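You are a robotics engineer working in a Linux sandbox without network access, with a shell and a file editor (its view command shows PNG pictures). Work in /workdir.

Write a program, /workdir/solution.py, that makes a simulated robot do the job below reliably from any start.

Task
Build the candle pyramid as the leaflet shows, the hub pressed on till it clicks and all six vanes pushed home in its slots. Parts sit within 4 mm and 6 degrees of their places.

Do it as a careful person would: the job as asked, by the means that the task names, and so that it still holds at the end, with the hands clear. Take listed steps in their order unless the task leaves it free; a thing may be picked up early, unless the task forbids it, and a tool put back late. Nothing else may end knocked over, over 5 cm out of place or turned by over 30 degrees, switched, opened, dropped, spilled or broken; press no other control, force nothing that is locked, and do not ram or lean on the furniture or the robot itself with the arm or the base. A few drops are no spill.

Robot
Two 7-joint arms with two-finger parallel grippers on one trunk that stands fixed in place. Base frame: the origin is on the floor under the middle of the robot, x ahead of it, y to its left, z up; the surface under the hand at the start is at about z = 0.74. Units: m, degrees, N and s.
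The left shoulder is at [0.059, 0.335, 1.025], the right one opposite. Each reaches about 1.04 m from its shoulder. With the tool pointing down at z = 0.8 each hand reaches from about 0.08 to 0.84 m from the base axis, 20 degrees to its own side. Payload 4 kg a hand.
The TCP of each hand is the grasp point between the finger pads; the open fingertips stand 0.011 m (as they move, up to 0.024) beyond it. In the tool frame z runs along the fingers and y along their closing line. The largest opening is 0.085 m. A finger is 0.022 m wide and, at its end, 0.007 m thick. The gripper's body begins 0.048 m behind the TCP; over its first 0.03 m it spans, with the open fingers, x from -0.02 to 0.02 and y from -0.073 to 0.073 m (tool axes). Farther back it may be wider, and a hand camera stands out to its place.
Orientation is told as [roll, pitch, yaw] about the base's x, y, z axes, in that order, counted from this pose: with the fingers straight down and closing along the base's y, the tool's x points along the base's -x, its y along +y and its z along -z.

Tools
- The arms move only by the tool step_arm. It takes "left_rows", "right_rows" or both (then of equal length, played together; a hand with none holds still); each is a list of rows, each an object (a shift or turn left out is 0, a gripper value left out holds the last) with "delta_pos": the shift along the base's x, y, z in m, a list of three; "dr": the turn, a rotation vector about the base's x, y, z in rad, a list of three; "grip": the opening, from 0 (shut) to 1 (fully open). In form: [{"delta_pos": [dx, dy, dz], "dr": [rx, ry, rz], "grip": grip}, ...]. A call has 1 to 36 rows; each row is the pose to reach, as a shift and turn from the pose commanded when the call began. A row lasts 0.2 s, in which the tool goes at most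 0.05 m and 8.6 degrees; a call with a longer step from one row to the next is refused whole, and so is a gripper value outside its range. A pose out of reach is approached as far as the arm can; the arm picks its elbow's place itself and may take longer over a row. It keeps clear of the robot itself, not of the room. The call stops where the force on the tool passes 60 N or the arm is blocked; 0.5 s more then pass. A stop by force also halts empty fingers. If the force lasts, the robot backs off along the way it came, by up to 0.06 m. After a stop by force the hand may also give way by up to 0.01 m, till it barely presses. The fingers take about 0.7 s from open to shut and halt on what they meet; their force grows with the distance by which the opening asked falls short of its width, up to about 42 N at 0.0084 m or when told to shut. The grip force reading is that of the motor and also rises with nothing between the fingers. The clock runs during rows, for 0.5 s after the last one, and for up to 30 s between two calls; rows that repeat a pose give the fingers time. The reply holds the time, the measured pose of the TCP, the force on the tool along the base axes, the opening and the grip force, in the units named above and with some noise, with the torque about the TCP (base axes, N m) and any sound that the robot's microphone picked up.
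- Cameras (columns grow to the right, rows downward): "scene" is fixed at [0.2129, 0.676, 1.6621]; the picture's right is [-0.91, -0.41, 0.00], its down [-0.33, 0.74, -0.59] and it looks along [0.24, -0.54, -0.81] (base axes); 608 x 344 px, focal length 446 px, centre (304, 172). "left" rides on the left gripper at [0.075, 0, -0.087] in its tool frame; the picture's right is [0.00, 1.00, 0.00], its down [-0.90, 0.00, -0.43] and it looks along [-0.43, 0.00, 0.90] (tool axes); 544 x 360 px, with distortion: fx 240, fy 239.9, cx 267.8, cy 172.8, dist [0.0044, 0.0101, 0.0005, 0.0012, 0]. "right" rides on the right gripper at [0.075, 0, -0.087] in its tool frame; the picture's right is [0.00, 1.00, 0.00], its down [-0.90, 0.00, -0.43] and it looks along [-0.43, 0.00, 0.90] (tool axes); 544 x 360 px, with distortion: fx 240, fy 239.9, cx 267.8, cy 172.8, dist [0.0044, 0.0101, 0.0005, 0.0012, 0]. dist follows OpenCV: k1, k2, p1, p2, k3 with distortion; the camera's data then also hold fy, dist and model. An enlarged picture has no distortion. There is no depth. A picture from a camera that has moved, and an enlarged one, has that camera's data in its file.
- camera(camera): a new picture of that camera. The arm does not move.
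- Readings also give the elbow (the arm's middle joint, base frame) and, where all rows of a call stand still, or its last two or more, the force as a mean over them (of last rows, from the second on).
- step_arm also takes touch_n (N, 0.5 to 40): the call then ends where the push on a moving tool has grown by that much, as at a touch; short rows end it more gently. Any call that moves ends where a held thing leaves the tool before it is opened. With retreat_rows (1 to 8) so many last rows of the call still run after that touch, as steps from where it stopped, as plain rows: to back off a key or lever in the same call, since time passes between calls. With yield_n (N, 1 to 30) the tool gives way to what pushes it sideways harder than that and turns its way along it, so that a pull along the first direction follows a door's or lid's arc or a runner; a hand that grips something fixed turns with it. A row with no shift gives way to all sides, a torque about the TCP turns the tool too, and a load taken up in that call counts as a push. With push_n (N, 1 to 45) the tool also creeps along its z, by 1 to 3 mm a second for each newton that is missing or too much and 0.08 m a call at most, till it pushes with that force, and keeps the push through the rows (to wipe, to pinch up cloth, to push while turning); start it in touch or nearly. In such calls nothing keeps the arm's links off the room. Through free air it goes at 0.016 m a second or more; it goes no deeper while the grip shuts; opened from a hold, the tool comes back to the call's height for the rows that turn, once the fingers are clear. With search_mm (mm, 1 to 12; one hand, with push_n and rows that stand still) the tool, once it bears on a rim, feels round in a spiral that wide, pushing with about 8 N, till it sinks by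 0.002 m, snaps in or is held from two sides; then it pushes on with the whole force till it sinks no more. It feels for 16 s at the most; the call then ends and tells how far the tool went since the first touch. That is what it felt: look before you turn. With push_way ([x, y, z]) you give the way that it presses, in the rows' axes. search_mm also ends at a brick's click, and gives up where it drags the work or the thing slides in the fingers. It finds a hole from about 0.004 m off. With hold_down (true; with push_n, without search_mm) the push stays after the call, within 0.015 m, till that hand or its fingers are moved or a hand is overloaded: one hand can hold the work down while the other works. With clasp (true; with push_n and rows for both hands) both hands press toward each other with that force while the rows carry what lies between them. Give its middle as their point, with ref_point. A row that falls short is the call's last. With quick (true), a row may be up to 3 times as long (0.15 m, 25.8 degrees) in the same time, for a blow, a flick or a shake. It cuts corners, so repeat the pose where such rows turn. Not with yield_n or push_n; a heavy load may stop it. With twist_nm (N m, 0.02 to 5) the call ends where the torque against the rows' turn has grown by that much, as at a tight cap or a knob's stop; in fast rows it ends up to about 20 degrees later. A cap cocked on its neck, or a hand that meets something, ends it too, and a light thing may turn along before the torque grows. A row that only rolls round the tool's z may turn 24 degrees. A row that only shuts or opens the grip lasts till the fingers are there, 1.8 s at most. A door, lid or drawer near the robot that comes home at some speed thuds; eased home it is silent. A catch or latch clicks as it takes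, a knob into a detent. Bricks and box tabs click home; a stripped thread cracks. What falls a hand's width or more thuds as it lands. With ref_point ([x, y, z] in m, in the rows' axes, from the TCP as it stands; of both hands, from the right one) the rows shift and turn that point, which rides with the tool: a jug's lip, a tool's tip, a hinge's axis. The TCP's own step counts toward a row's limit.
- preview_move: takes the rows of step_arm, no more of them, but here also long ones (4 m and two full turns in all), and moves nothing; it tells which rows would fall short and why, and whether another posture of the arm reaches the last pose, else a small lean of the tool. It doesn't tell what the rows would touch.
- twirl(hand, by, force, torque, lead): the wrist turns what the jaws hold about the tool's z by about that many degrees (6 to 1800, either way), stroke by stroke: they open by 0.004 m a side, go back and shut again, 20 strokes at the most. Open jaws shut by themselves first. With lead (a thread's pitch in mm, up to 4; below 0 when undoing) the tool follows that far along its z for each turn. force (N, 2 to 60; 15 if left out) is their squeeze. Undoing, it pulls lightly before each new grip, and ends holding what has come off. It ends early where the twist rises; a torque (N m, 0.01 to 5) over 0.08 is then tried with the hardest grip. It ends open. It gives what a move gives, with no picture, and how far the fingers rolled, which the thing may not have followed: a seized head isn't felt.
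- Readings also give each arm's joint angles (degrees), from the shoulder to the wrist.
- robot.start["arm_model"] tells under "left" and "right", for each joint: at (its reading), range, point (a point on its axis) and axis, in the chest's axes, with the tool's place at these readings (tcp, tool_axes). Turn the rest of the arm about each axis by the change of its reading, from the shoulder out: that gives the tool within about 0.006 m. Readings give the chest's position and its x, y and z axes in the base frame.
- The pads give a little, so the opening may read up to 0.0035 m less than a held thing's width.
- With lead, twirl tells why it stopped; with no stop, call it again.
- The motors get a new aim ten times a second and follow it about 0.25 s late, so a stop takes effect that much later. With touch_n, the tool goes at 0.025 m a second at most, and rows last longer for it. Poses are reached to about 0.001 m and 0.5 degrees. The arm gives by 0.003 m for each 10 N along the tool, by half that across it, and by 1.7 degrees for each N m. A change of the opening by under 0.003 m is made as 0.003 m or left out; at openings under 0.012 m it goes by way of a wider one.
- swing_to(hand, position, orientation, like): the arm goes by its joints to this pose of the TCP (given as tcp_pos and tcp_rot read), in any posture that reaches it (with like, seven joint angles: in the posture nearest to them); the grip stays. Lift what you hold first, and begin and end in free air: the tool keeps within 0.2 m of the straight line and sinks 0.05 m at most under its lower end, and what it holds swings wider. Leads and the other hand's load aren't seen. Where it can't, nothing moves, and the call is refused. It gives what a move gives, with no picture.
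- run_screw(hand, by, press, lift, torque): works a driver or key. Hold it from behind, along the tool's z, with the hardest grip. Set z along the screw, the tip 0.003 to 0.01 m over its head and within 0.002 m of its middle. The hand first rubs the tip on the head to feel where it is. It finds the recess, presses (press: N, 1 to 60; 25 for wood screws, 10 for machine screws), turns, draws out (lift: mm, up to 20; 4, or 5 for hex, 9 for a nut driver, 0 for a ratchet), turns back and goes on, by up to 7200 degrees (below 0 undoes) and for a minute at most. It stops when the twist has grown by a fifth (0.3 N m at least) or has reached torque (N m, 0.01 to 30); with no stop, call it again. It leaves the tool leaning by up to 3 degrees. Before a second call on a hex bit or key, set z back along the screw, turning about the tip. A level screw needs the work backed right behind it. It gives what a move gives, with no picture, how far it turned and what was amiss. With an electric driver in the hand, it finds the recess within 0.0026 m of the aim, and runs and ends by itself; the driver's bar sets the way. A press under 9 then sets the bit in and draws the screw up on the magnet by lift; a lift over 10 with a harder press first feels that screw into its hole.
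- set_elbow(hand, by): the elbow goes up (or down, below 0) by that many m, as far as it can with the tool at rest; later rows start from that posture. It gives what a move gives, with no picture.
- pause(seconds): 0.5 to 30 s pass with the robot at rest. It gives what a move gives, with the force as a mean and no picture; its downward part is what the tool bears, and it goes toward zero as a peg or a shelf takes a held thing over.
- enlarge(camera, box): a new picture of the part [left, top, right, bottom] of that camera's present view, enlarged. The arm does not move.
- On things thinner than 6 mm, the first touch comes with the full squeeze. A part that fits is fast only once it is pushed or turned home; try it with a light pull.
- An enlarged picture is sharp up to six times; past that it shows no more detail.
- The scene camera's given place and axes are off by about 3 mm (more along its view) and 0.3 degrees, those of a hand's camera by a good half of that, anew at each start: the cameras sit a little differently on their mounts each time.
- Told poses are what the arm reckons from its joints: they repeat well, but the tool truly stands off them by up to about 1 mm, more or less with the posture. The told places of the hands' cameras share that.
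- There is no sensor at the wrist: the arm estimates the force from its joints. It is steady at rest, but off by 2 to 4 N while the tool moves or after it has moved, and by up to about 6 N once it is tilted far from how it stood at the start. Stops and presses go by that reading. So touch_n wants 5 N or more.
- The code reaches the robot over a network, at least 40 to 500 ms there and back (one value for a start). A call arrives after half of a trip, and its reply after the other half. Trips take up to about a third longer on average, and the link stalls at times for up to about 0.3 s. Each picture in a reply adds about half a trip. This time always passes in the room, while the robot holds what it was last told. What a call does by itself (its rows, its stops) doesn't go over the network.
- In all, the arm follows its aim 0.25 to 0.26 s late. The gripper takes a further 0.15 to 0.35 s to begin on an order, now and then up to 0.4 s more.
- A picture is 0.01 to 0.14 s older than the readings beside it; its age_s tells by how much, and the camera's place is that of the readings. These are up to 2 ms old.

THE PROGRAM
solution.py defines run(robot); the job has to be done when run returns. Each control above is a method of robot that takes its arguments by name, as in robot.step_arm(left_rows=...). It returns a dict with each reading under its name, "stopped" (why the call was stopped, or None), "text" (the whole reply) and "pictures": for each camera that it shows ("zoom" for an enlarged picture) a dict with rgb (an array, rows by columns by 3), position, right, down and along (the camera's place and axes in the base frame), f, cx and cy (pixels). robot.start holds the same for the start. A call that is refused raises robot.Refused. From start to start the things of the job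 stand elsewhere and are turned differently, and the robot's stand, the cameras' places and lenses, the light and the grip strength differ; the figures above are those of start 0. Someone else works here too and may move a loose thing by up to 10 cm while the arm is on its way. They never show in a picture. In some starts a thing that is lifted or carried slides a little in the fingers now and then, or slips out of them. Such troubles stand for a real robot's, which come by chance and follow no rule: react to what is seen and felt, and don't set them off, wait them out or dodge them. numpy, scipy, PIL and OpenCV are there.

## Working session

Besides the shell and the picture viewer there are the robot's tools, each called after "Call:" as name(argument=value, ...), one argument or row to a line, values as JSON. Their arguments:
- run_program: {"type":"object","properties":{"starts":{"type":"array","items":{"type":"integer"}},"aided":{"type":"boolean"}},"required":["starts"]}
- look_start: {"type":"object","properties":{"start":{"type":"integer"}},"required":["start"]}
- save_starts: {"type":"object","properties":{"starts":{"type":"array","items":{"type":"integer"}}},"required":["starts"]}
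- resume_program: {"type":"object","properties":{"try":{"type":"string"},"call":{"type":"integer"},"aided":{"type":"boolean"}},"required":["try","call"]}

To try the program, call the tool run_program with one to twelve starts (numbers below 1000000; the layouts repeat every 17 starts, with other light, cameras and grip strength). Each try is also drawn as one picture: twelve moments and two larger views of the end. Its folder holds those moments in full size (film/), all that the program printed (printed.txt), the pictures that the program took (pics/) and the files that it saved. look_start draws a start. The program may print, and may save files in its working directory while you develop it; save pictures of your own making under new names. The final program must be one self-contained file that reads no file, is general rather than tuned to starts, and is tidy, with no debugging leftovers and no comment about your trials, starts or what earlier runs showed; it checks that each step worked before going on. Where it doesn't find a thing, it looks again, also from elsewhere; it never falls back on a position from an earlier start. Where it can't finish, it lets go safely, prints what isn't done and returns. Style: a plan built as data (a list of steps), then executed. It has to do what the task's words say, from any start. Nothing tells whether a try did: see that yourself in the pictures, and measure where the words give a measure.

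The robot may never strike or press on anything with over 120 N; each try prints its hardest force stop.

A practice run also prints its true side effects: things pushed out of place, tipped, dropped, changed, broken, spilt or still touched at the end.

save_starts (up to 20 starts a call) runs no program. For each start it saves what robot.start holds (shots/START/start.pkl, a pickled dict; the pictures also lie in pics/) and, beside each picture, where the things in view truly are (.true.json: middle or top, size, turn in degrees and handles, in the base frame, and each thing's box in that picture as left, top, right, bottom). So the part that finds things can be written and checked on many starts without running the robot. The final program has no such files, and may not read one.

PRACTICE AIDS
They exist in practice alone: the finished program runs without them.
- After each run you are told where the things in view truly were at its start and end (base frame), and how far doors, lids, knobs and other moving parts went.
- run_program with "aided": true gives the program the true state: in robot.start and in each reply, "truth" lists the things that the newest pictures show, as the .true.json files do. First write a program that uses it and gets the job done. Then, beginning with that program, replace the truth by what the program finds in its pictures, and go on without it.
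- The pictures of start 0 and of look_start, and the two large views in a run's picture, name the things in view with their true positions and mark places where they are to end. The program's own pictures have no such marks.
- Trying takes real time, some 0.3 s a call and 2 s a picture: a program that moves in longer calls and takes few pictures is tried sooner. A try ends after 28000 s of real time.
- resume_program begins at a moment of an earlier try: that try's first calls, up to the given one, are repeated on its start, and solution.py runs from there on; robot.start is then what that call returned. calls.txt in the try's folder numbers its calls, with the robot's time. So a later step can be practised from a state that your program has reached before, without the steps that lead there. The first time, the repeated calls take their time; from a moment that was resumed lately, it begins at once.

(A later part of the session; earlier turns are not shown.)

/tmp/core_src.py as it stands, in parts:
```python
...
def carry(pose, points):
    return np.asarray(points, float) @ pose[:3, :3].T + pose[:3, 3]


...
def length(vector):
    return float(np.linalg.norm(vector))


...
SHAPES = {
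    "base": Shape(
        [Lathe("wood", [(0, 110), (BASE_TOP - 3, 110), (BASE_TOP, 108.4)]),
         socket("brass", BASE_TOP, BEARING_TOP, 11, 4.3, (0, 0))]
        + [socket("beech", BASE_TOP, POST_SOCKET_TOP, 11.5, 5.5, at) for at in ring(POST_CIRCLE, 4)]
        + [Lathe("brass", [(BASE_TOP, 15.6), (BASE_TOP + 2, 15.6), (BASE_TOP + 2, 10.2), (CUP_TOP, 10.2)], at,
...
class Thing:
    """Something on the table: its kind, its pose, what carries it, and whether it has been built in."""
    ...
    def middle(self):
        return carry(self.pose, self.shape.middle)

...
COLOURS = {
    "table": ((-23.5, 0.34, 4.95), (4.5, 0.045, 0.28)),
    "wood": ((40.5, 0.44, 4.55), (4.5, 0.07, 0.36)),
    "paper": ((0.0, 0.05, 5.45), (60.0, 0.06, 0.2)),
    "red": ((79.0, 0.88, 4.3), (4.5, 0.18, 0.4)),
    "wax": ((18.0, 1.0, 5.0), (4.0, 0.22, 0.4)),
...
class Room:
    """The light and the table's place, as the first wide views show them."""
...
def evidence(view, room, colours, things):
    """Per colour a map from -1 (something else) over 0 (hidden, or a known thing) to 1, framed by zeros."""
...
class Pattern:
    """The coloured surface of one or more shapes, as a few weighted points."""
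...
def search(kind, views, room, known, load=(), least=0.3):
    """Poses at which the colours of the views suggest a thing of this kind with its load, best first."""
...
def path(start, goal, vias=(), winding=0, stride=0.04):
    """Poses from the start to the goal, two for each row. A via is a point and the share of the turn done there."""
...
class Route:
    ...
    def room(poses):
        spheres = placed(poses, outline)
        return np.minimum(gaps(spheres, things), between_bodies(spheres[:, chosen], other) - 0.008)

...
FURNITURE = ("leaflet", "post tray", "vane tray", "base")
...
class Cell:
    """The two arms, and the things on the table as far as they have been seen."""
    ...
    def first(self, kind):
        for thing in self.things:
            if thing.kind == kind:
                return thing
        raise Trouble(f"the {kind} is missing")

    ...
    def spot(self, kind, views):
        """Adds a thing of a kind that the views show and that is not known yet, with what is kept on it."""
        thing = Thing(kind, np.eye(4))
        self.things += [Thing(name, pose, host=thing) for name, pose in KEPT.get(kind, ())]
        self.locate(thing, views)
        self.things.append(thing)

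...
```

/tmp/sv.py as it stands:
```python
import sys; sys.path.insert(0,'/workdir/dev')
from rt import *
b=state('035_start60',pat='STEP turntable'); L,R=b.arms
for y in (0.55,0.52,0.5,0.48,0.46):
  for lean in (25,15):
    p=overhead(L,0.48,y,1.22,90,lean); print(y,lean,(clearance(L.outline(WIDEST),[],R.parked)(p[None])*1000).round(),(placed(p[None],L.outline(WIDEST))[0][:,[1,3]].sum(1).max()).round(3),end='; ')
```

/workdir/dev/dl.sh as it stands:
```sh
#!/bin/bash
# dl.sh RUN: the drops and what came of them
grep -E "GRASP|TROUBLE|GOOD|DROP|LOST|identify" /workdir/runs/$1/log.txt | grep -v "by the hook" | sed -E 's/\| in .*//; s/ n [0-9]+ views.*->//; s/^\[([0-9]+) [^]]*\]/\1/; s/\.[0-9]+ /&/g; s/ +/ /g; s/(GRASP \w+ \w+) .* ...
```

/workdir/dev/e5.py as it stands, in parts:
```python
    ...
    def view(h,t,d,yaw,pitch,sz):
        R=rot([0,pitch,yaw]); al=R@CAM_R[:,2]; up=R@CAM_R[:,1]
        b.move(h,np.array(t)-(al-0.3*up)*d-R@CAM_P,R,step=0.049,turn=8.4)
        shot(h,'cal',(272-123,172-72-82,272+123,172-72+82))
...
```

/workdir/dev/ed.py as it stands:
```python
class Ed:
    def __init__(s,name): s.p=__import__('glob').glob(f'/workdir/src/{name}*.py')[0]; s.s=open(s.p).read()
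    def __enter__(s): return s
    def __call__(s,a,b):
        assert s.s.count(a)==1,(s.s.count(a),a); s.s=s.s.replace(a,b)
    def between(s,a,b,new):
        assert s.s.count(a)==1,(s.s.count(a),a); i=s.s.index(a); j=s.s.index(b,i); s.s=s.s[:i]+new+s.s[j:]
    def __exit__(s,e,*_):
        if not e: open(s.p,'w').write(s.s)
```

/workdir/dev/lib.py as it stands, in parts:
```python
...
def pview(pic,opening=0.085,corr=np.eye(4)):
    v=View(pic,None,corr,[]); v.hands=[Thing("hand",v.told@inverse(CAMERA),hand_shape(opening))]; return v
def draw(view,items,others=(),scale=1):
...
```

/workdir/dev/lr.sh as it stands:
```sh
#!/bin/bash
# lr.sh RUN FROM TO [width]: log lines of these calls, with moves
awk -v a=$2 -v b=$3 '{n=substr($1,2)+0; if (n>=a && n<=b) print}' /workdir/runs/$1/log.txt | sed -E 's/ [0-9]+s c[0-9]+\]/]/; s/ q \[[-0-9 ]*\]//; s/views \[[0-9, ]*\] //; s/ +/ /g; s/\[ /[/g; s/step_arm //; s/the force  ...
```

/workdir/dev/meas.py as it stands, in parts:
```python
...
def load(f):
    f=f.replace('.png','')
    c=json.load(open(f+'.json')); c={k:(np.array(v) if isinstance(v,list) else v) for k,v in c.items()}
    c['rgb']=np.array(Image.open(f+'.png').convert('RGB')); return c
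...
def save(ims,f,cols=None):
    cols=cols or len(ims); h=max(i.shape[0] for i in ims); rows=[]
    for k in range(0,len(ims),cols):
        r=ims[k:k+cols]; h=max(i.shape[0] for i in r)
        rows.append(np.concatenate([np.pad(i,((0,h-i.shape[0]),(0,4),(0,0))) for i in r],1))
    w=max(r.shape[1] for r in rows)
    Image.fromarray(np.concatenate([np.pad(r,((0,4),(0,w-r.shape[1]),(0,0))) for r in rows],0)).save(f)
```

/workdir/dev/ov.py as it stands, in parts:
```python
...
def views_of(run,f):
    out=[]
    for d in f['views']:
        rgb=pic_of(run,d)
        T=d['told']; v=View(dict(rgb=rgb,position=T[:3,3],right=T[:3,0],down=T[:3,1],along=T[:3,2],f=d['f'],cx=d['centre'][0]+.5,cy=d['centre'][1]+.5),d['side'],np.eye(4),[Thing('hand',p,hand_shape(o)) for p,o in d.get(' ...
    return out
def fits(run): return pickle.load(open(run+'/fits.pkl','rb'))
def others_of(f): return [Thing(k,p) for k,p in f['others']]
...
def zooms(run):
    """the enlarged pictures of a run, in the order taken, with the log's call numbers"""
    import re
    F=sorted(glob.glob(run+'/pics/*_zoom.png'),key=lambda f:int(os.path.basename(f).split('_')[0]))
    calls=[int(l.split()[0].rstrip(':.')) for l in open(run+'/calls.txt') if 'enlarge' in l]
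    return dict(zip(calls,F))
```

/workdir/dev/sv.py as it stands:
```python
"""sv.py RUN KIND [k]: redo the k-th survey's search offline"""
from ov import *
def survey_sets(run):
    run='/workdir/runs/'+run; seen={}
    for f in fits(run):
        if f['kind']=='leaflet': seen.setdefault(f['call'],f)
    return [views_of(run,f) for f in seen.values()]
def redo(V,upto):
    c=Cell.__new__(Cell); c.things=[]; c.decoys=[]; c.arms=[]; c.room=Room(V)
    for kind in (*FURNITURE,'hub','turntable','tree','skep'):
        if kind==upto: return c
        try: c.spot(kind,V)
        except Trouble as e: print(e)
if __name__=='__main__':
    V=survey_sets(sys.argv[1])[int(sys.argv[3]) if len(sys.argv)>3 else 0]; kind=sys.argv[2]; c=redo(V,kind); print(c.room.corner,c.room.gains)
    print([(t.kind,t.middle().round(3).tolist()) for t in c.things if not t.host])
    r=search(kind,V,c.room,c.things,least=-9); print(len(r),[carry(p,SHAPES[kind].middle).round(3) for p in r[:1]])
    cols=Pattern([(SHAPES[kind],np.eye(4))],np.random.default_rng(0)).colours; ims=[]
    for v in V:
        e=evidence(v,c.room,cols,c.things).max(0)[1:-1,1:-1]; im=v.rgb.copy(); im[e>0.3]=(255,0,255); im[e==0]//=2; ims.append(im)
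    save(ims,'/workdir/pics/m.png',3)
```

View /workdir/pics/m.png

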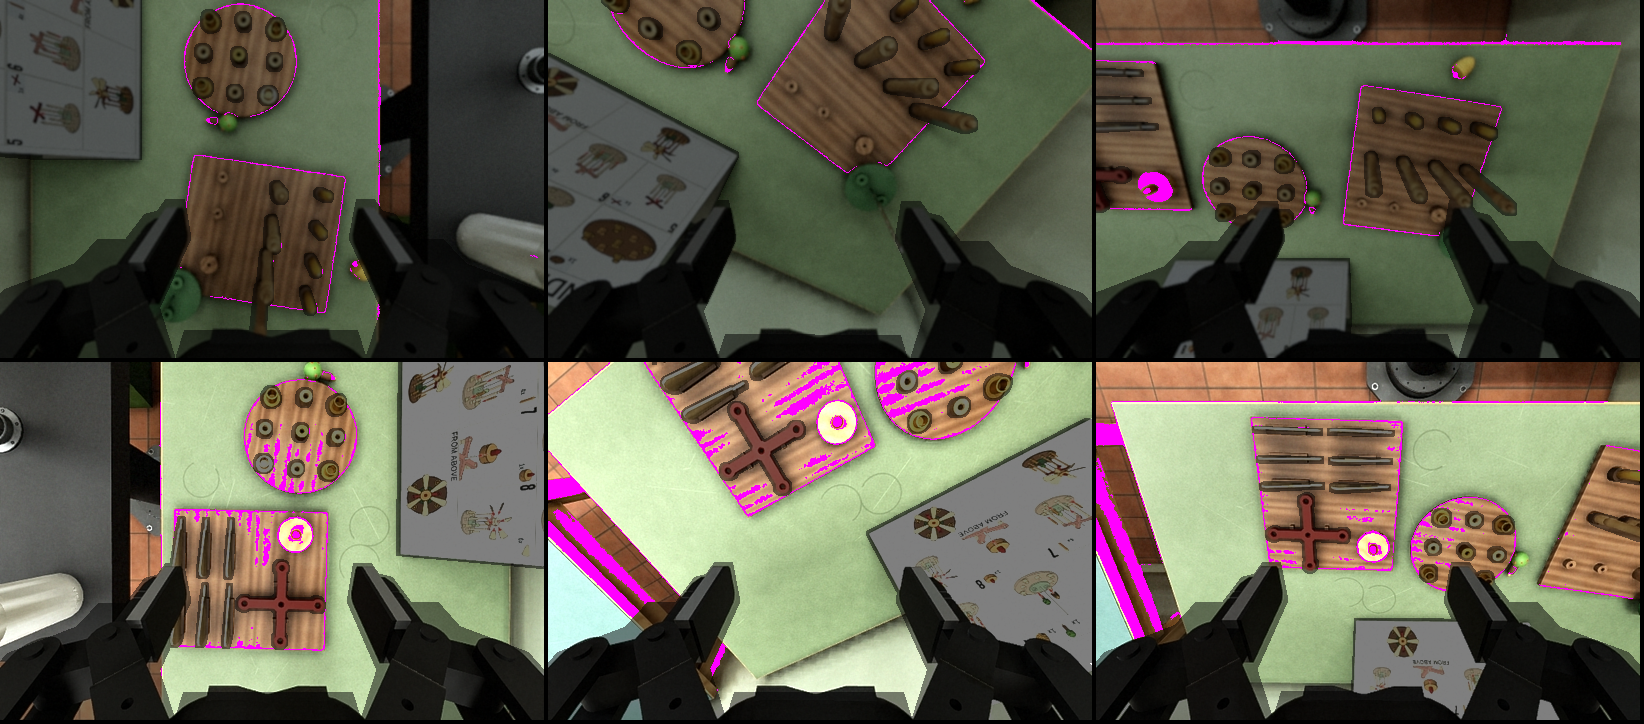

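```bash
cd /workdir/dev && cat > e6.py <<'E'
from ed import Ed
with Ed('s4') as r:
    r('''    logs = np.log(cv2.GaussianBlur(view.rgb, (0, 0), 0.7).astype(np.float32) * room.gains[view.side].astype(np.float32) + 10)
    redness, yellowness = logs[..., 0] - logs[..., 1], logs[..., 1] - logs[..., 2]
    features = np.degrees(np.arctan2(redness, yellowness)), np.hypot(redness, yellowness), logs[..., 1]

    def likelihood(colour):
        return sum(''','''    rgb = cv2.GaussianBlur(view.rgb, (0, 0), 0.7)
    logs, clipped = np.log(rgb * room.gains[view.side].astype(np.float32) + 10).transpose(2, 0, 1), rgb.transpose(2, 0, 1) >= 248

    def likelihood(colour):
        """A channel at its limit may truly be brighter, and is taken to be as bright as suits the colour."""
        hue, chroma, _ = COLOURS[colour][0]
        green = np.maximum(logs[1], clipped[1] * (logs[2] + float(chroma * np.cos(np.radians(hue)))))
        red = np.maximum(logs[0], clipped[0] * (green + float(chroma * np.sin(np.radians(hue)))))
        features = np.degrees(np.arctan2(red - green, green - logs[2])), np.hypot(red - green, green - logs[2]), green
        return sum(''')
E
python3 e6.py; cat > sv2.py <<'E'
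"""sv2.py [gain r,g,b] RUN..: survey search on saved views; error against the later inspected poses, and scores"""
from sv import *
SC={}
def note(*a):
    if a[0]=='score': SC[a[1]]=a[2]
G=None; runs=sys.argv[1:]
if ',' in runs[0]: G=np.array(eval(runs.pop(0)))
for run in runs:
    V=survey_sets(run)[0]; F=fits('/workdir/runs/'+run); ref={}
    for f in F:
        if f['tag']=='identify' and f['q']>0.4: ref.setdefault(f['kind'],f['pose'])
    st=pickle.load(open(sorted(glob.glob(f'/workdir/runs/{run}/state_*.pkl'),key=lambda f:int(f.split('_')[-1][:-4]))[0],'rb'))
    for t in st['things']: ref.setdefault(t['kind'],t['pose'])
    if G is not None:
        for v in V: v.rgb=np.clip(v.rgb*G,0,255).astype(np.uint8)
    c=Cell.__new__(Cell); c.things=[]; c.decoys=[]; c.arms=[]; c.room=Room(V); o=[]
    for kind in (*FURNITURE,'hub','turntable','tree','skep'):
        try:
            c.spot(kind,V); m=SHAPES[kind].middle
            o.append('%s %s/%s'%(kind[:4],SC[kind],'%.0f'%(1000*length(c.first(kind).middle()-carry(ref[kind],m))) if kind in ref else '?'))
        except Trouble as e: o.append(kind+' NONE '+SC.get(kind,''))
    print(run[9:],c.room.corner.round(3),*o,flush=True)
E
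(python3 sv2.py 035_start6{0,1,2,3,4,5,6,7} 030_start44 > /tmp/a.txt &  python3 sv2.py 034_start5{2,3,4,5,6,7,8,9} 030_start48 > /tmp/b.txt; wait); cat /tmp/a.txt /tmp/b.txt
```

```text
Traceback (most recent call last):
  File "/workdir/dev/sv2.py", line 20, in <module>
    o.append('%s %s/%s'%(kind[:4],SC[kind],'%.0f'%(1000*length(c.first(kind).middle()-carry(ref[kind],m))) if kind in ref else '?'))
                                  ~~^^^^^^
KeyError: 'leaflet'
Traceback (most recent call last):
  File "/workdir/dev/sv2.py", line 20, in <module>
    o.append('%s %s/%s'%(kind[:4],SC[kind],'%.0f'%(1000*length(c.first(kind).middle()-carry(ref[kind],m))) if kind in ref else '?'))
                                  ~~^^^^^^
KeyError: 'leaflet'
```

```bash
cd /workdir/dev && sed -i 's/^G=None; runs/import lib; lib.note=note\nG=None; runs/' sv2.py && (python3 sv2.py 035_start6{0,1,2,3,4,5,6,7} 030_start44 > /tmp/a.txt &  python3 sv2.py 034_start5{2,3,4,5,6,7,8,9} 030_start48 > /tmp/b.txt; wait); cat /tmp/a.txt /tmp/b.txt
```

```text
60 [ 0.265 -0.625] leaf 6.01/0 post 2.23/0 vane 2.29/1 base 6.37/2 hub 1.56/7 turn 2.76/3 tree 5.48/13 skep 2.78/11
61 [ 0.215 -0.725] leaf 5.43/0 post 1.87/1 vane 2.03/2 base 4.52/2 hub 1.65/3 turn 2.98/7 tree 4.33/31 skep 5.13/2
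62 [ 0.265 -0.675] leaf 4.46/0 post 2.31/0 vane 2.07/1 base 6.00/0 hub 1.51/4 turn 3.04/8 tree 5.85/13 skep 2.61/16
63 [ 0.265 -0.625] leaf 6.42/0 post 2.46/2 vane 2.25/0 base 6.54/1 hub 1.77/6 turn 5.46/8 tree 2.11/11 skep 5.15/5
64 [ 0.215 -0.725] leaf 6.15/0 post 2.09/1 vane 2.15/0 base 5.44/1 hub 1.59/9 turn 4.92/9 tree 3.98/14 skep 5.21/3
65 [ 0.215 -0.675] leaf 6.47/146 post 2.00/0 vane 1.56/3 base 5.65/0 hub 1.35/17 turn 4.46/2 tree 2.20/? skep 5.17/?
66 [ 0.265 -0.625] leaf 5.78/0 post 2.36/2 vane 2.04/1 base 6.17/1 hub 1.97/2 turn 2.66/5 tree 4.31/7 skep 4.75/1
67 [ 0.265 -0.625] leaf 5.76/0 post 2.34/1 vane 2.46/1 base 6.49/1 hub 1.56/6 turn 4.33/9 tree 1.84/11 skep 3.31/3
44 [ 0.215 -0.725] leaf 4.37/20 post 1.74/0 vane 2.06/1 base 5.50/1 hub 2.37/12 turn 2.58/8 tree 4.19/30 skep 5.54/9
52 [ 0.215 -0.675] leaf 6.18/0 post 2.25/1 vane 2.02/0 base 6.36/2 hub 1.47/7 turn 3.35/4 tree 3.43/16 skep 3.66/6
53 [ 0.265 -0.625] leaf 6.09/0 post 2.48/1 vane 2.22/1 base 6.36/1 hub 1.97/7 turn 2.12/22 tree 2.49/3 skep 4.65/2
54 [ 0.215 -0.675] leaf 6.98/0 post 1.97/2 vane 2.19/1 base 6.64/1 hub 2.06/4 turn 4.14/5 tree 3.22/12 skep 5.67/4
55 [ 0.215 -0.675] leaf 6.61/0 post 1.61/0 vane 2.03/2 base 5.66/1 hub 1.28/13 turn 3.62/29 tree 4.90/10 skep 4.21/2
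56 [ 0.215 -0.725] leaf 6.50/0 post 2.16/2 vane 2.02/2 base 5.62/1 hub 1.61/11 turn 5.25/10 tree 4.72/12 skep 5.16/2
57 [ 0.265 -0.775] leaf 6.42/0 post 2.35/2 vane 1.73/1 base 6.22/2 hub 1.17/16 turn 5.13/11 tree 5.27/13 skep 3.58/9
58 [ 0.265 -0.725] leaf 6.43/0 post 2.46/0 vane 2.03/2 base 6.26/1 hub 1.65/4 turn 3.42/2 tree 4.99/14 skep 4.38/11
59 [ 0.265 -0.675] leaf 5.93/0 post 2.55/2 vane 2.13/2 base 6.75/4 hub 1.40/6 turn 3.24/9 tree 4.80/26 skep 2.90/9
48 [ 0.215 -0.675] leaf 6.47/0 post 2.03/2 vane 2.03/1 base 7.06/1 hub 1.70/5 turn 4.51/5 tree 2.43/7 skep 5.28/2
```

```bash
cd /workdir/dev && (for g in 1.5,1.5,1.5 0.55,0.55,0.55 1.45,1.25,0.9; do echo $g; python3 sv2.py $g 035_start6{0,3} 034_start5{3,7}; done > /tmp/a.txt &  for g in 0.8,1,1.25 1.12,0.92,1.12 1.1,1.3,1.5; do echo $g; python3 sv2.py $g 035_start6{0,3} 034_start5{3,7}; done > /tmp/b.txt; wait); cat /tmp/a.txt /tmp/b.txt
```

```text
1.5,1.5,1.5
60 [ 0.265 -0.625] leaf 2.68/45 post 2.15/0 vane 2.21/1 base 4.37/2 hub 1.05/5 turn 2.74/9 tree 5.63/14 skep 2.55/9
63 [ 0.265 -0.625] leaf 3.84/0 post 2.41/2 vane 2.26/1 base 5.52/1 hub 1.84/3 turn 5.45/15 tree 2.14/12 skep 5.11/5
53 [ 0.265 -0.625] leaf 2.33/6 post 2.33/2 vane 1.98/1 base 4.25/2 hub 1.49/5 turn 2.10/23 tree 2.56/14 skep 4.19/2
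57 [ 0.265 -0.775] leaf 2.36/49 post 2.22/2 vane 1.68/1 base 4.07/2 hub 0.63/4 turn 5.10/3 tree 4.96/13 skep 2.92/8
0.55,0.55,0.55
60 [ 0.265 -0.625] leaf 6.02/0 post 2.28/0 vane 2.26/1 base 6.28/2 hub 1.62/5 turn 2.75/2 tree 5.90/14 skep 2.63/7
63 [ 0.265 -0.625] leaf 6.42/4 post 2.43/2 vane 2.23/1 base 6.44/1 hub 1.63/4 turn 5.44/3 tree 2.09/10 skep 5.15/4
53 [ 0.265 -0.625] leaf 6.07/0 post 2.43/1 vane 2.21/1 base 6.32/2 hub 1.87/7 turn 2.09/22 tree 2.56/6 skep 4.59/2
57 [ 0.265 -0.775] leaf 6.35/0 post 2.33/2 vane 1.70/1 base 6.30/2 hub 1.04/16 turn 5.12/8 tree 5.18/11 skep 3.45/9
1.45,1.25,0.9
60 [ 0.265 -0.625] leaf 4.89/1046 post 2.16/0 vane 1.93/1 base 3.17/2 hub 1.35/293 turn 2.71/1 tree 5.39/10 skep 2.53/4
63 [ 0.265 -0.625] leaf 5.86/0 post 2.34/2 vane 1.90/1 base 4.65/1 hub 1.60/6 turn 5.45/8 tree 2.07/12 skep 5.10/5
53 [ 0.265 -0.625] leaf 4.95/17 post 2.33/2 vane 2.03/1 base 3.56/2 hub 1.57/4 turn 2.12/6 tree 2.58/14 skep 4.34/1
57 [ 0.265 -0.775] leaf 5.97/0 post 2.20/2 vane 1.38/1 base 2.91/2 hub 0.50/5 turn 5.13/5 tree 5.25/6 skep 3.33/9
0.8,1,1.25
60 [ 0.265 -0.625] leaf 5.73/0 post 2.24/0 vane 2.28/1 base 6.47/2 hub 1.64/6 turn 2.75/10 tree 5.69/15 skep 2.71/9
63 [ 0.265 -0.625] leaf 6.12/0 post 2.50/2 vane 2.27/1 base 6.65/1 hub 1.75/4 turn 5.41/11 tree 2.05/14 skep 5.15/5
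53 [ 0.265 -0.625] leaf 5.98/0 post 2.45/1 vane 2.25/2 base 6.43/1 hub 1.89/4 turn 2.12/24 tree 2.62/11 skep 4.71/2
57 [ 0.265 -0.775] leaf 5.72/0 post 2.35/2 vane 1.73/0 base 6.19/2 hub 1.20/9 turn 5.13/7 tree 5.17/5 skep 3.56/9
1.12,0.92,1.12
60 [ 0.265 -0.625] leaf 6.02/0 post 2.25/0 vane 2.13/1 base 5.83/2 hub 1.46/6 turn 2.74/1 tree 5.90/13 skep 2.75/8
63 [ 0.265 -0.625] leaf 6.43/0 post 2.42/2 vane 2.15/0 base 6.38/1 hub 1.71/4 turn 5.46/8 tree 2.07/14 skep 5.15/4
53 [ 0.265 -0.625] leaf 6.10/0 post 2.41/1 vane 2.18/1 base 5.98/1 hub 1.72/4 turn 2.12/17 tree 2.48/6 skep 4.59/1
57 [ 0.265 -0.775] leaf 6.39/0 post 2.30/2 vane 1.60/1 base 5.29/2 hub 0.63/11 turn 5.14/9 tree 5.18/3 skep 3.56/9
1.1,1.3,1.5
60 [ 0.265 -0.625] leaf 2.03/1046 post 2.29/0 vane 2.04/1 base 6.30/2 hub 2.44/269 turn 2.72/8 tree 5.27/14 skep 2.62/8
63 [ 0.265 -0.625] leaf 3.01/1 post 2.41/1 vane 2.13/1 base 6.50/1 hub 1.76/5 turn 5.41/5 tree 2.13/10 skep 5.10/7
53 [ 0.265 -0.625] leaf 2.02/1049 post 2.46/1 vane 2.07/1 base 6.32/1 hub 2.53/254 turn 2.11/22 tree 2.41/4 skep 3.45/1
57 [ 0.265 -0.775] leaf 1.47/1022 post 2.17/2 vane 1.59/1 base 5.64/2 hub 2.24/428 turn 5.13/5 tree 5.33/10 skep 2.95/9
```

```bash
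cd /workdir && dev/dl.sh 035_start67 | cut -c1-1800; grep -n "DROP" runs/035_start67/log.txt | head; dev/lr.sh 035_start67 96 116 190
```

```text
 | 42 id turntable q 0.83 [559 443 755] tilt 0.1@134 yaw -84 | 42 GRASP left turntable lean 0 vs axis 0 cost 0.0 room 18 | 72 id tree q 0.75 [497 526 738] tilt 0.5@108 yaw 0.1 | 72 GRASP left tree lean 30 vs axis 30 cost 0.7 room 18 | 99 id skep q 0.60 [646 406 739 ] tilt 0.1@69 yaw 132 | 99 GRASP left skep lean 20 vs axis 20 cost 1.8 room 18 | 109 !left hand did not get through: None  | 112 !left hand did not get through: None  | 140 id skep q 0.88 [458 -4.3 771] tilt 98@41 yaw 75 | 140 !grasp of the skep is free  | 151 id skep q 0.81 [459 -4.22 771] tilt 98@41 yaw 76 | 151 !grasp of the skep is free  | 160 id skep q 0.82 [459 -4.34 771] tilt 98@41 yaw -139 | 160 !grasp of the skep is free  | 170 id skep q 0.90 [459 -4.15 771] tilt 98@41 yaw -140 | 170 !grasp of the skep is free  | 182 id skep q 0.83 [459 -4.25 771] tilt 98@41 yaw -140 | 182 !grasp of the skep is free  | 194 id skep q 0.80 [458 -4.47 771] tilt 98@41 yaw -139 | 194 !grasp of the skep is free  | 205 id skep q 0.80 [459 -4.05 771] tilt 98@41 yaw -140 | 205 !grasp of the skep is free  | 215 id skep q 0.83 [459 -4.12 771] tilt 98@41 yaw -139 | 215 !grasp of the skep is free  | 225 id skep q 0.82 [459 -3.94 771] tilt 98@41 yaw -140 | 225 !grasp of the skep is free 
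[96] . left 12 [0.6435 0.4034 0.8739] [-0.3 -25.1 30.3] F [-0.2 0.3 -1.4] w 0.0416 
[98] . left 20 [0.6146 0.4232 0.8689] [0.0 -4.8 149.9] F [0.0 0.6 -1.3] w 0.0416 
[99] score skep 2.36
[99] search skep 16 [645.7 406.7 740.13] tilt 3.7@-8 yaw 70.4
[99] identify skep q 0.60 n 620 moved [-0.73 0.06 -0.89] [1.43 -3.46 62.29] -> [646.34 406.53 739.2 ] tilt 0.1@69 yaw 132.7
[99] GRASP left skep [646.34 406.53 739.2 ] tilt 0.1@69 yaw 132.7 lean 20 vs axis 20 cost 1.8 room 18
[100] . left 1 0.5529411764705882 [0.6147 0.4232 0.869] [-0.1 -4.8 149.9] F [0.0 0.6 -1.4] w 0.0476 
[101] . left 21 [0.6174 0.4093 0.84] [-4.7 -16.9 15.2] F [1.5 1.3 0.9] w 0.0476 
[102] . left 6 [0.6175 0.4084 0.8363] [0.0 -19.9 -2.5] F [-0.3 1.4 -0.8] w 0.0476 
[103] fit skep q 0.81 n 604 moved [-0.33 0.08 0.06] [-0.02 0.12 -0. ] -> [645.96 406.6 739.26] tilt 0.2@33 yaw 132.7
[104] . left 3 [0.6276 0.4071 0.8101] [0.0 -19.9 -2.4] F [0.9 1.8 -0.7] w 0.0476 
[105] . left 4 {'touch_n': 10} [0.6411 0.4067 0.7701] [-0.3 -19.8 -2.0] F [0.7 1.6 -0.2] w 0.0476 
[106] . left 1 0.0 [0.6411 0.4067 0.7701] [-0.3 -19.8 -2.0] F [0.7 1.4 -0.2] w 0.0296 
[107] . left 6 [0.6408 0.4069 0.8057] [-0.3 -19.8 -2.0] F [1.8 -0.6 -0.4] w 0.0224 
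[108] . left 21 [0.4894 0.0812 0.9864] [0.3 -19.0 42.9] F [0.6 -0.7 -0.5] w 0.0224 
[109] . left 13 [0.5611 0.0277 0.8516] [-1.0 -19.9 49.7] F [-3.5 -3.8 13.7] w 0.0 
[109] TROUBLE the left hand did not get through: None | in play < _dropping_play < go_to_seat < bring < build_in < carr
[109] RECOVER False
[110] . left 1 0.0 [0.5612 0.0284 0.8512] [-0.9 -20.1 49.7] F [-1.9 -3.9 11.7] w 0.0 
[111] . left 1 0.11764705882352941 [0.5614 0.028 0.8514] [-1.0 -20.1 49.7] F [0.0 -0.2 0.7] w 0.01 
[112] . left 21 [0.3609 0.2886 1.0851] [-4.9 -5.1 92.6] F [1.5 0.2 -1.5] w 0.01 
[112] TROUBLE the left hand did not get through: None | in play < _dropping_play < park < recover < _logged_recover < w
[113] . swing_to left 0 {'hand': 'left'} [0.4534 0.4721 1.1767] [0.0 0.1 120.1] F [1.8 -0.5 -0.2] w 0.01 
[113] ===== STEP skep
[114] . left 1 1.0 [0.4532 0.4717 1.1769] [0.0 0.1 120.1] F [1.9 -0.4 -0.1] w 0.0853 
[115] . left 9 [0.4707 0.2594 1.1151] [0.0 22.7 84.0] F [2.2 2.7 0.9] w 0.0853 
```

```bash
cd /workdir/dev && cat > e6.py <<'E'
from ed import Ed
with Ed('s4') as r:
    r('''        green = np.maximum(logs[1], clipped[1] * (logs[2] + float(chroma * np.cos(np.radians(hue)))))
        red = np.maximum(logs[0], clipped[0] * (green + float(chroma * np.sin(np.radians(hue)))))
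        features = np.degrees(np.arctan2(red - green, green - logs[2])), np.hypot(red - green, green - logs[2]), green
''','''        tint = np.float32([[[np.sin(np.radians(hue))]], [[0]], [[-np.cos(np.radians(hue))]]]) * chroma
        red, green, blue = np.where(clipped, (logs - tint).max(axis=0) + tint, logs)
        features = np.degrees(np.arctan2(red - green, green - blue)), np.hypot(red - green, green - blue), green
''')
E
python3 e6.py; (for g in 1.45,1.25,0.9; do echo $g; python3 sv2.py $g 035_start6{0,2} 034_start5{3,7}; done > /tmp/a.txt &  for g in 1.1,1.3,1.5; do echo $g; python3 sv2.py $g 035_start6{0,2} 034_start5{3,7}; done > /tmp/b.txt; wait); cat /tmp/a.txt /tmp/b.txt; cat ../src/s2_shapes.py
```

```text
1.45,1.25,0.9
60 [ 0.265 -0.625] leaf 5.17/0 post 2.01/0 vane 1.90/1 base 3.11/2 hub 0.90/6 turn 2.74/17 tree 5.53/15 skep 2.39/9
62 [ 0.265 -0.675] leaf 3.78/2 post 2.30/0 vane 1.72/2 base 4.07/0 hub NONE 0.00 turn 2.95/39 tree 5.60/34 skep 2.66/12
53 [ 0.265 -0.625] leaf 5.53/0 post 2.11/2 vane 1.95/1 base 3.38/2 hub 0.70/4 turn 2.11/20 tree 2.58/14 skep 3.60/3
57 [ 0.265 -0.775] leaf 5.96/0 post 2.04/2 vane 1.39/1 base 2.45/3 hub 0.60/490 turn 5.13/5 tree 5.07/16 skep 2.67/11
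1.1,1.3,1.5
60 [ 0.265 -0.625] leaf 3.11/34 post 2.27/0 vane 2.07/1 base 6.28/2 hub 1.43/5 turn 2.73/3 tree 5.80/14 skep 2.56/7
62 [ 0.265 -0.675] leaf 3.61/23 post 2.32/0 vane 2.00/3 base 6.63/0 hub 1.27/4 turn 3.01/14 tree 5.57/32 skep 2.64/14
53 [ 0.265 -0.625] leaf 3.10/0 post 2.47/2 vane 2.21/1 base 6.28/1 hub 1.75/5 turn 2.12/21 tree 2.51/1 skep 4.45/2
57 [ 0.265 -0.775] leaf 3.43/0 post 2.33/2 vane 1.62/1 base 5.63/2 hub 0.86/15 turn 5.14/8 tree 5.17/3 skep 3.41/2


# ---------------------------------------------------------------- the parts of the kit

def mirrored(half):
    return [(x, -y) for x, y in half] + half[::-1]


def socket(colour, low, high, radius, mouth, at):
    return Lathe(colour, [(low, radius), (high, radius)], at, bores=[(high, mouth)])


def slot_frame(index):
    """A slot of the hub: x points out of it and y along its slanted width."""
    return turn("z", 60 * index) @ shift(HUB_RADIUS * MM, 0, SLOT_HEIGHT * MM) @ turn("x", SLOT_SLANT)


def vane_solids(frame=np.eye(4)):
    """A vane from the tip of its tang on along x."""
    return [Prism("veneer", mirrored(half), (-1.75, 1.75), frame) for half in (
        [(21.3, 11), (96.3, 23.9), (104, 17.9), (VANE_LENGTH, 8)], [(0, 2.9), (3.2, 5.1), (22.3, 5.1)])]


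BASE_TOP, BEARING_TOP, POST_SOCKET_TOP, CUP_TOP = 16.0, 36.0, 30.0, 34.0
POST_CIRCLE, CUP_CIRCLE, FIGURE_CIRCLE = 68.0, 89.0, 30.0
DISC_LOW, DISC_TOP, FIGURE_SOCKET_TOP, SHAFT_TOP = 18.0, 24.0, 34.0, 208.5
HUB_RADIUS, HUB_TOP, KNOB_TOP, SLOT_HEIGHT, SLOT_SLANT = 31.0, 22.2, 48.5, 12.3, 45.0
PEG, TENON, SLOT_DEPTH, POST_LENGTH, VANE_LENGTH, CROSS_TOP = 9.0, 12.0, 18.0, 176.0, 107.0, 11.0
SHAFT_PLAY, ON_EDGE = 3.5, -9.8
POST_ROW, VANE_RACKS = (-96, -32, 32, 96), list(itertools.product((-31, -156), (-97, -144, -191)))
SKEP_COILS = (15, 15, 14.8, 14.4, 13.8, 12.8, 11.3, 8.8)
POST_END = [(0, 2.2), (3, 4), (TENON, 4), (TENON, 8.5), (26, 8.5), (29, 6.2), (36, 8.5), (40, 8.5), (47, 7)]

SHAPES = {
    "base": Shape(
        [Lathe("wood", [(0, 110), (BASE_TOP - 3, 110), (BASE_TOP, 108.4)]),
         socket("brass", BASE_TOP, BEARING_TOP, 11, 4.3, (0, 0))]
        + [socket("beech", BASE_TOP, POST_SOCKET_TOP, 11.5, 5.5, at) for at in ring(POST_CIRCLE, 4)]
        + [Lathe("brass", [(BASE_TOP, 15.6), (BASE_TOP + 2, 15.6), (BASE_TOP + 2, 10.2), (CUP_TOP, 10.2)], at,
                 bores=[(CUP_TOP, 8.3)]) for at in ring(CUP_CIRCLE, 4, 45)]),
    "turntable": Shape(
        [Lathe("fir", [(DISC_LOW, 49.7), (DISC_TOP, 49.7)]),
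         Lathe("steel", [(0, 1.6), (2, 2.95), (SHAFT_TOP - 2, 2.95), (SHAFT_TOP, 1.6)])]
        + [socket("fir", DISC_TOP, FIGURE_SOCKET_TOP, 11, 4.25, at) for at in ring(FIGURE_CIRCLE, 2)]),
    "tree": Shape(
        [Lathe("leaf", [(33, 7), (40, 14), (49, 16), (59, 13), (65, 4)], smooth=(40, 49, 59, 65)),
         Lathe("bark", [(PEG, 7), (33, 7)]),
         Lathe("peg", [(0, 2), (1.5, 3), (PEG, 3)])]),
    "skep": Shape(
        [Lathe("straw", [(PEG + 4.375 * (k + half), radius * share) for k, radius in enumerate(SKEP_COILS)
                         for half, share in ((0, 1), (0.5, 0.92))][:-2] + [(39.6, 8.8), (44, 4)]),
         Lathe("peg", [(0, 2), (1.5, 3), (PEG, 3)])]),
    "post": Shape([Lathe("beech", POST_END + [(POST_LENGTH - z, r) for z, r in POST_END[::-1]])]),
    "candle": Shape([Lathe("wax", [(0, 5.9), (2, 7.05), (62, 7.05), (70, 2)], smooth=(62,))]),
    "cross": Shape(
        [block("red", (-59, 59), (-8, 8), (0, CROSS_TOP), turn("z", yaw)) for yaw in (0, 90)]
        + [Lathe("red", [(0, 15), (CROSS_TOP, 15)], bores=[(CROSS_TOP, 6), (0, 6)])]
        + [Lathe("red", [(0, 11.5), (CROSS_TOP, 11.5)], at, bores=[(CROSS_TOP, 6.2), (0, 6.2)])
           for at in ring(POST_CIRCLE, 4)]),
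    "hub": Shape(
        [Lathe("maple", [(0, HUB_RADIUS - 1), (1, HUB_RADIUS), (HUB_TOP - 1, HUB_RADIUS), (HUB_TOP, HUB_RADIUS - 1)],
               bores=[(0, 4.3)], smooth=(0, HUB_TOP)),
         Lathe("red", [(HUB_TOP, 8.9), (38, 8.9), (44.3, 5.8), (KNOB_TOP, 1.1)], smooth=(38, 44.3, KNOB_TOP))],
        [block("slot", (-0.2, -0.1), (-5, 5), (-1.4, 1.4), shift(z=0.7 * MM) @ slot_frame(k)) for k in range(6)]),
    "vane": Shape(vane_solids()),
    "post tray": Shape(
        [block("wood", (-135, 135), (-130, 167), (-15, 0))]
        + [Lathe("wood", [(0, radius), (height, radius)], (x, y)) for x, y, radius, height in
           [(x, 0, 11.5, 13) for x in POST_ROW] + [(x, -85, 12, 9) for x in POST_ROW]
           + [(-71, 104, 16.5, 17), (29, 104, 10, 10), (99, 104, 10, 10)]]),
    "vane tray": Shape(
        [block("wood", (-175, 92), (-210, 88), (-15, 0))]
        + [block("wood", (x - 3.5, x + 3.5), (-14, 14), (0, 10)) for x in (-35, 35)]
        + [block("wood", (x + 24, x + 94), (y + side - 2.5, y + side + 2.5), (0, 9))
           for x, y in VANE_RACKS for side in (-4.5, 4.5)]),
    "leaflet": Shape([Prism("paper", [(0, 0), (200, 0), (148.5, 257)], (-210, 210), turn("x", 90))]),
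}

# The leaflet is told by its white margin and the table round it.
LEAFLET_FACE = turn("y", -60)
LEAFLET_MARGIN = Shape(
    [block("paper", (0, 20), (-210, 210), (0, 0.1), LEAFLET_FACE), block("table", (-25, 0), (-235, 235), (0, 0.1))]
    + [block("paper", (20, 200), y, (0, 0.1), LEAFLET_FACE) for y in ((-210, -190), (190, 210))]
    + [block("table", (0, 120), y, (0, 0.1), LEAFLET_FACE) for y in ((-235, -210), (210, 235))])

# What each tray keeps, and where.
KEPT = {
    "post tray": [("post", shift(x * MM, 0, MM)) for x in POST_ROW]
    + [("candle", shift(x * MM, -85 * MM, 0)) for x in POST_ROW],
    "vane tray": [("cross", shift(0, 0, 10 * MM))]
    + [("vane", shift(x * MM, y * MM, 7.5 * MM) @ turn("y", ON_EDGE) @ turn("x", 90)) for x, y in VANE_RACKS],
}

# The tilts about y at which a loose part comes to rest.
RESTS = {"turntable": (0, 18, 36, 105), "tree": (0, 55, 78, 100), "skep": (0, 98), "post": (0, 90), "candle": (0, 90),
         "cross": (0,), "hub": (0, 90, 135), "vane": (0, ON_EDGE)}

# Round parts whose sockets or slots show how they are turned, and after how many degrees these repeat.
TURNS = {kind: (Shape(SHAPES[kind].solids, SHAPES[kind].marks, plain=2), period)
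         for kind, period in (("turntable", 180), ("hub", 60))}


# ---------------------------------------------------------------- the hand, in the tool's frame

WIDEST = 0.085


def fingertip(opening):
    """How far the fingertips stand beyond the TCP."""
    return np.sqrt(0.0575 ** 2 - (opening / 2 - 0.0057) ** 2) - 0.033


def hand_shape(opening):
    """The fingers and the palm, as far as the hand's own camera sees them."""
    y, z = opening / 2 / MM, fingertip(opening) / MM
    sides = [[(y, z - 38), (y + 7, z - 38), (y + 7, z), (y, z)],
             [(y + 7, z - 38), (y + 14, z - 38), (y + 14, z - 8), (y + 7, z - 4)],
             [(7, -78), (20, -84), (y + 13, z - 52), (y + 13, z - 38), (y + 1, z - 38)],
             [(25, -88), (66, -88), (y + 32, z - 52), (y + 13, z - 38), (y + 8, z - 50)]]
    side_view = turn("z", 90) @ turn("x", 90)
    solids = [block("hand", (-32, 32), (-40, 40), (-140, -70)), block("hand", (-21, 21), (-18, 18), (-70, -56))]
    for yaw in (0, 180):
        for polygon, half in zip(sides, (11, 8, 20, 14)):
            solids.append(Prism("hand", polygon, (-half, half), turn("z", yaw) @ side_view))
    return Shape(solids)
```

```bash
cd /workdir && python3 - <<'E'
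import sys; sys.path.insert(0,'dev')
import os; os.chdir('dev')
from ov import *
ims=[]
for run,kind in (('035_start67','skep'),('035_start63','skep'),('035_start62','vane'),('035_start66','vane')):
    run='/workdir/runs/'+run
    F=[f for f in fits(run) if f['tag']=='identify' and f['kind']==kind]
    f=F[-1] if kind=='skep' else F[-2]
    for v in views_of(run,f)[:2]:
        im=draw(v,[(SHAPES[kind],f['pose'])],others_of(f)); cv2.putText(im,f"{run[-2:]} {v.n} {kind} {f['q']:.2f}",(4,16),0,0.55,(255,255,255),2); ims.append(im)
save(ims,'/workdir/pics/m.png',4)
E
```

```text
(no output)
```

View /workdir/pics/m.png

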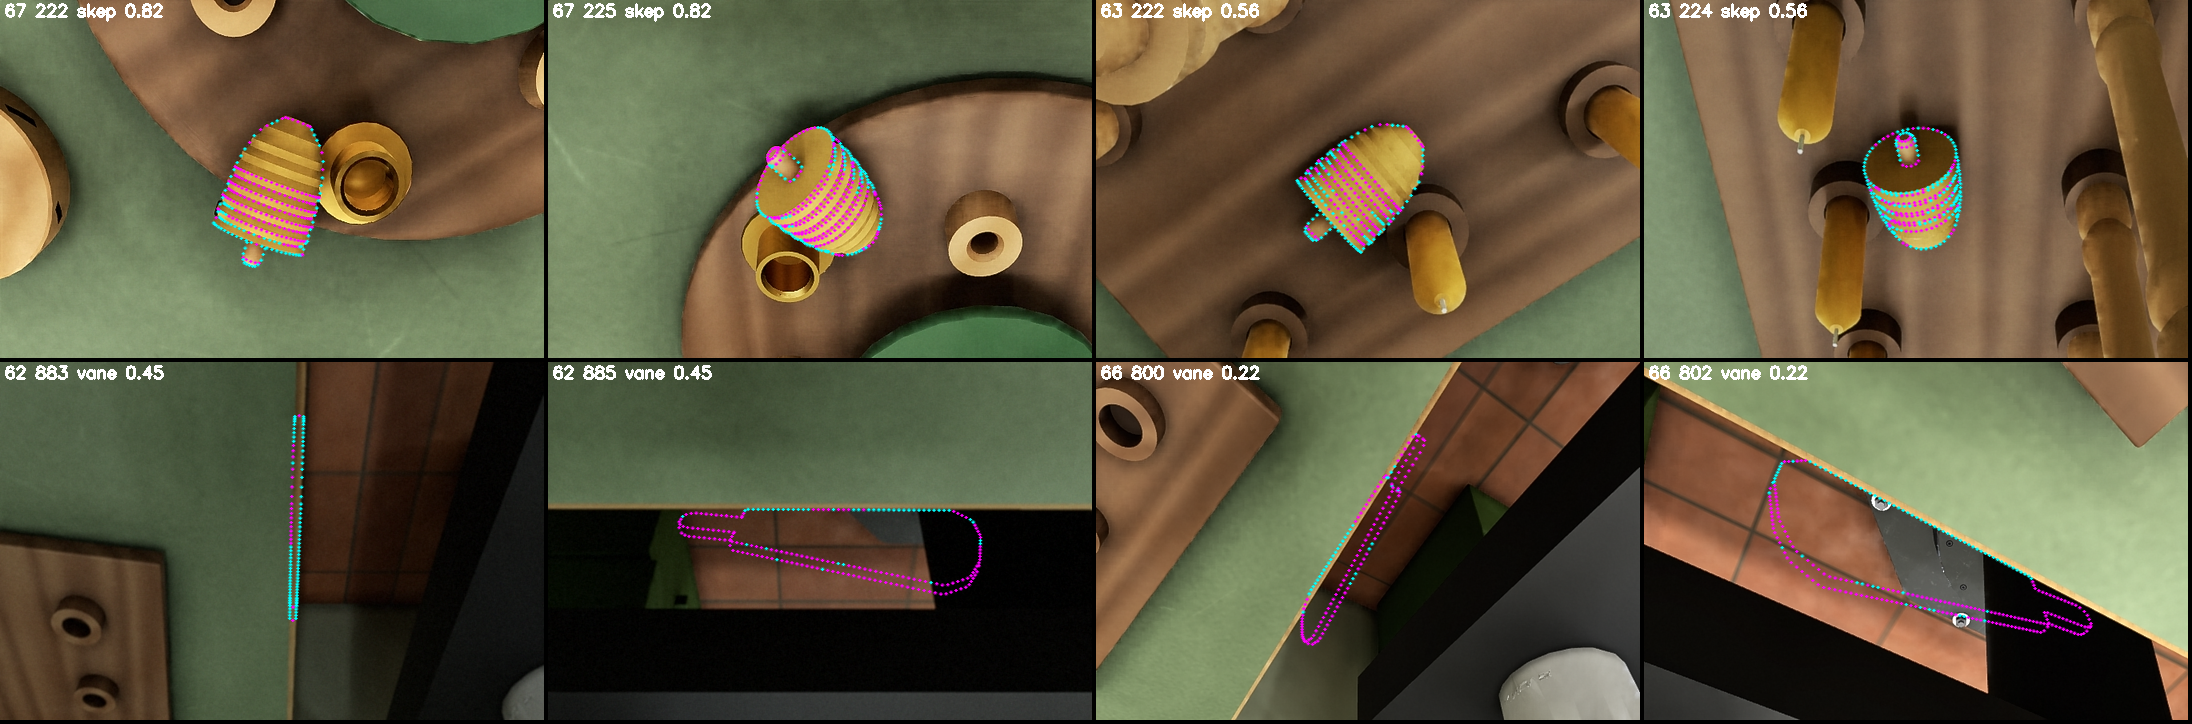

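```bash
cd /workdir && for s in 62 66; do grep -E "DROP|score vane|search vane|identify vane|TROUBLE|GRASP . *vane" runs/035_start$s/log.txt | awk '/DROP.*vane/{f=1} f' | sed -E 's/ [0-9]+s c[0-9]+\]/]/; s/\| in .*//; s/ n [0-9]+ views.*->//; s/([0-9]{2,})\.[0-9]+/\1/g; s/ +/ /g' | cut -c1-70 | head -42 | paste -sd'|' ; echo; done
```

```text
[696] DROP right vane [465 -88 899] tilt 70@140 yaw -131|[697] TROUBLE dropped by the hook |[728] score vane 0.91|[728] search vane 6 [263 512 783] tilt 96@177 yaw 88|[733] score vane 0.18|[733] search vane 0|[733] identify vane q 0.08 [263 511 784] tilt 93@178 yaw 89|[733] TROUBLE the vane is not where it seemed to be |[755] score vane 0.34|[755] search vane 1 [263 129 747] tilt 82@-180 yaw 88|[759] score vane 0.18|[759] search vane 0|[759] identify vane q 0.29 [258 131 741] tilt 89@-180 yaw 90|[759] TROUBLE the vane is not where it seemed to be |[780] score vane 0.89|[780] search vane 2 [ 272 -153 778] tilt 102@1 yaw -91|[784] score vane 0.06|[784] search vane 0|[784] identify vane q 0.32 [ 272 -153 768] tilt 107@0 yaw -90|[784] TROUBLE the vane is not where it seemed to be |[803] score vane 0.15|[803] search vane 2 [259 150 748] tilt 98@3 yaw -85|[807] score vane 0.13|[807] search vane 0|[807] identify vane q 0.39 [264 148 745] tilt 96@0 yaw -88|[807] TROUBLE the vane is not where it seemed to be |[826] score vane 0.60|[826] search vane 2 [258 548 746 ] tilt 76@-178 yaw 84|[831] score vane 0.09|[831] search vane 0|[831] identify vane q 0.16 [263 549 744] tilt 80@-178 yaw 87|[831] TROUBLE the vane is not where it seemed to be |[851] score vane 0.34|[851] search vane 8 [ 265 -383 790] tilt 90@-1 yaw -91|[856] score vane 0.06|[856] search vane 0|[856] identify vane q 0.34 [ 262 -383 780] tilt 90@0 yaw -89|[856] TROUBLE the vane is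 not where it seemed to be |[881] score vane 0.61|[881] search vane 2 [268 250 766] tilt 105@-1 yaw -89|[885] score vane 0.05|[885] search vane 0

[590] DROP right vane [ 427 -267 980] tilt 88@179 yaw -91|[591] TROUBLE dropped by the hook |[620] score vane 0.96|[620] search vane 1 [261 39 744] tilt 74@180 yaw 83|[624] score vane 0.10|[624] search vane 0|[624] identify vane q 0.28 [264 37 746] tilt 76@180 yaw 86|[624] TROUBLE the vane is not where it seemed to be |[643] score vane 0.39|[643] search vane 1 [ 456 -198 742] tilt 89@142 yaw 52|[648] score vane 2.60|[648] search vane 16 [ 446 -241 784] tilt 36@-10 yaw 51|[648] identify vane q 0.86 [ 451 -243 770] tilt 6.3@46 yaw 57|[655] TROUBLE the vane is not in the fingers |[677] score vane 0.40|[677] search vane 3 [ 269 -495 771] tilt 99@-1 yaw -91|[682] score vane 0.07|[682] search vane 0|[682] identify vane q 0.16 [ 266 -495 770] tilt 99@-0 yaw -90|[682] TROUBLE the vane is not where it seemed to be |[704] score vane 0.47|[704] search vane 5 [ 299 -308 813] tilt 114@-1 yaw -97|[708] score vane 0.03|[708] search vane 0|[708] identify vane q 0.24 [ 300 -308 812 ] tilt 119@0 yaw -97|[708] TROUBLE the vane is not where it seemed to be |[727] score vane 0.24|[727] search vane 2 [268 596 753] tilt 106@-3 yaw -91|[731] score vane 0.11|[731] search vane 0|[731] identify vane q 0.42 [263 596 747] tilt 97@-0 yaw -88|[731] TROUBLE the vane is not where it seemed to be |[752] score vane 0.11|[752] search vane 0|[752] TROUBLE no vane is to be seen |[770] score vane 1.31|[770] search vane 1 [ 450 -246 742] tilt 42@-68 yaw 56|[774] score vane 1.03|[774] search vane 3 [ 521 -138 743] tilt 54@123 yaw -126|[774] identify vane q 0.43 [ 455 -246 764] tilt 31@132 yaw 59|[778] score vane 0.03|[778] search vane 0
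```

```bash
cd /workdir/dev && cat > lost.py <<'E'
"""lost.py RUN CALL KIND: redo the search for a lost part in the overview that ended at CALL"""
from ov import *
import lib
def overview_at(run,call):
    d='/workdir/runs/'+run; Z=zooms(d); V=[]
    n=min(k for k in (int(f.split('_')[-1][:-4]) for f in glob.glob(d+'/state_*.pkl')) if k>=call)
    m=max(k for k in (int(f.split('_')[-1][:-4]) for f in glob.glob(d+'/state_*.pkl')) if k<call)
    st=pickle.load(open(f'{d}/state_{m}.pkl','rb'))
    things=[Thing(t['kind'],t['pose']) for t in st['things']]
    for t,x in zip(things,st['things']): t.host,t.built,t.sure=None if x['host'] is None else things[x['host']],x['built'],x['sure']
    calls={int(l.split()[0].rstrip(':.')):l for l in open(d+'/calls.txt')}
    for c in Z:
        if m<c<=call:
            j=json.load(open(Z[c][:-3]+'json')); j['rgb']=np.array(Image.open(Z[c]).convert('RGB')); side='left' if 'left' in calls[c] else 'right'
            v=pview(j,corr=st['arms'][side=='right']['camera_error']); v.side=side; v.n=c; V.append(v)
    room=Room.__new__(Room); room.__dict__=st['room']
    return V,things,room
if __name__=='__main__':
    run,call,kind=sys.argv[1],int(sys.argv[2]),sys.argv[3]; V,things,room=overview_at(run,call); lib.note=print
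    r=search(kind,V,room,things,least=-9); print(len(V),len(r),[carry(p,SHAPES[kind].middle).round(3) for p in r[:1]])
    cols=Pattern([(SHAPES[kind],np.eye(4))],np.random.default_rng(0)).colours; ims=[]
    for v in V:
        e=evidence(v,room,cols,things).max(0)[1:-1,1:-1]; im=v.rgb.copy(); im[e>0.3]=(255,0,255); im[e==0]//=2; ims.append(im)
    k=len(V)//2
    save([v.rgb for v in V[k:]]+ims[k:],'/workdir/pics/m.png',len(V)-k)
E
grep enlarge ../runs/035_start62/calls.txt | tail -2; python3 lost.py 035_start62 728 vane
```

```text
924 1936.8 s enlarge
926 1939.9 s enlarge
score vane 0.39
6 10 [array([0.266, 0.602, 0.775])]
```

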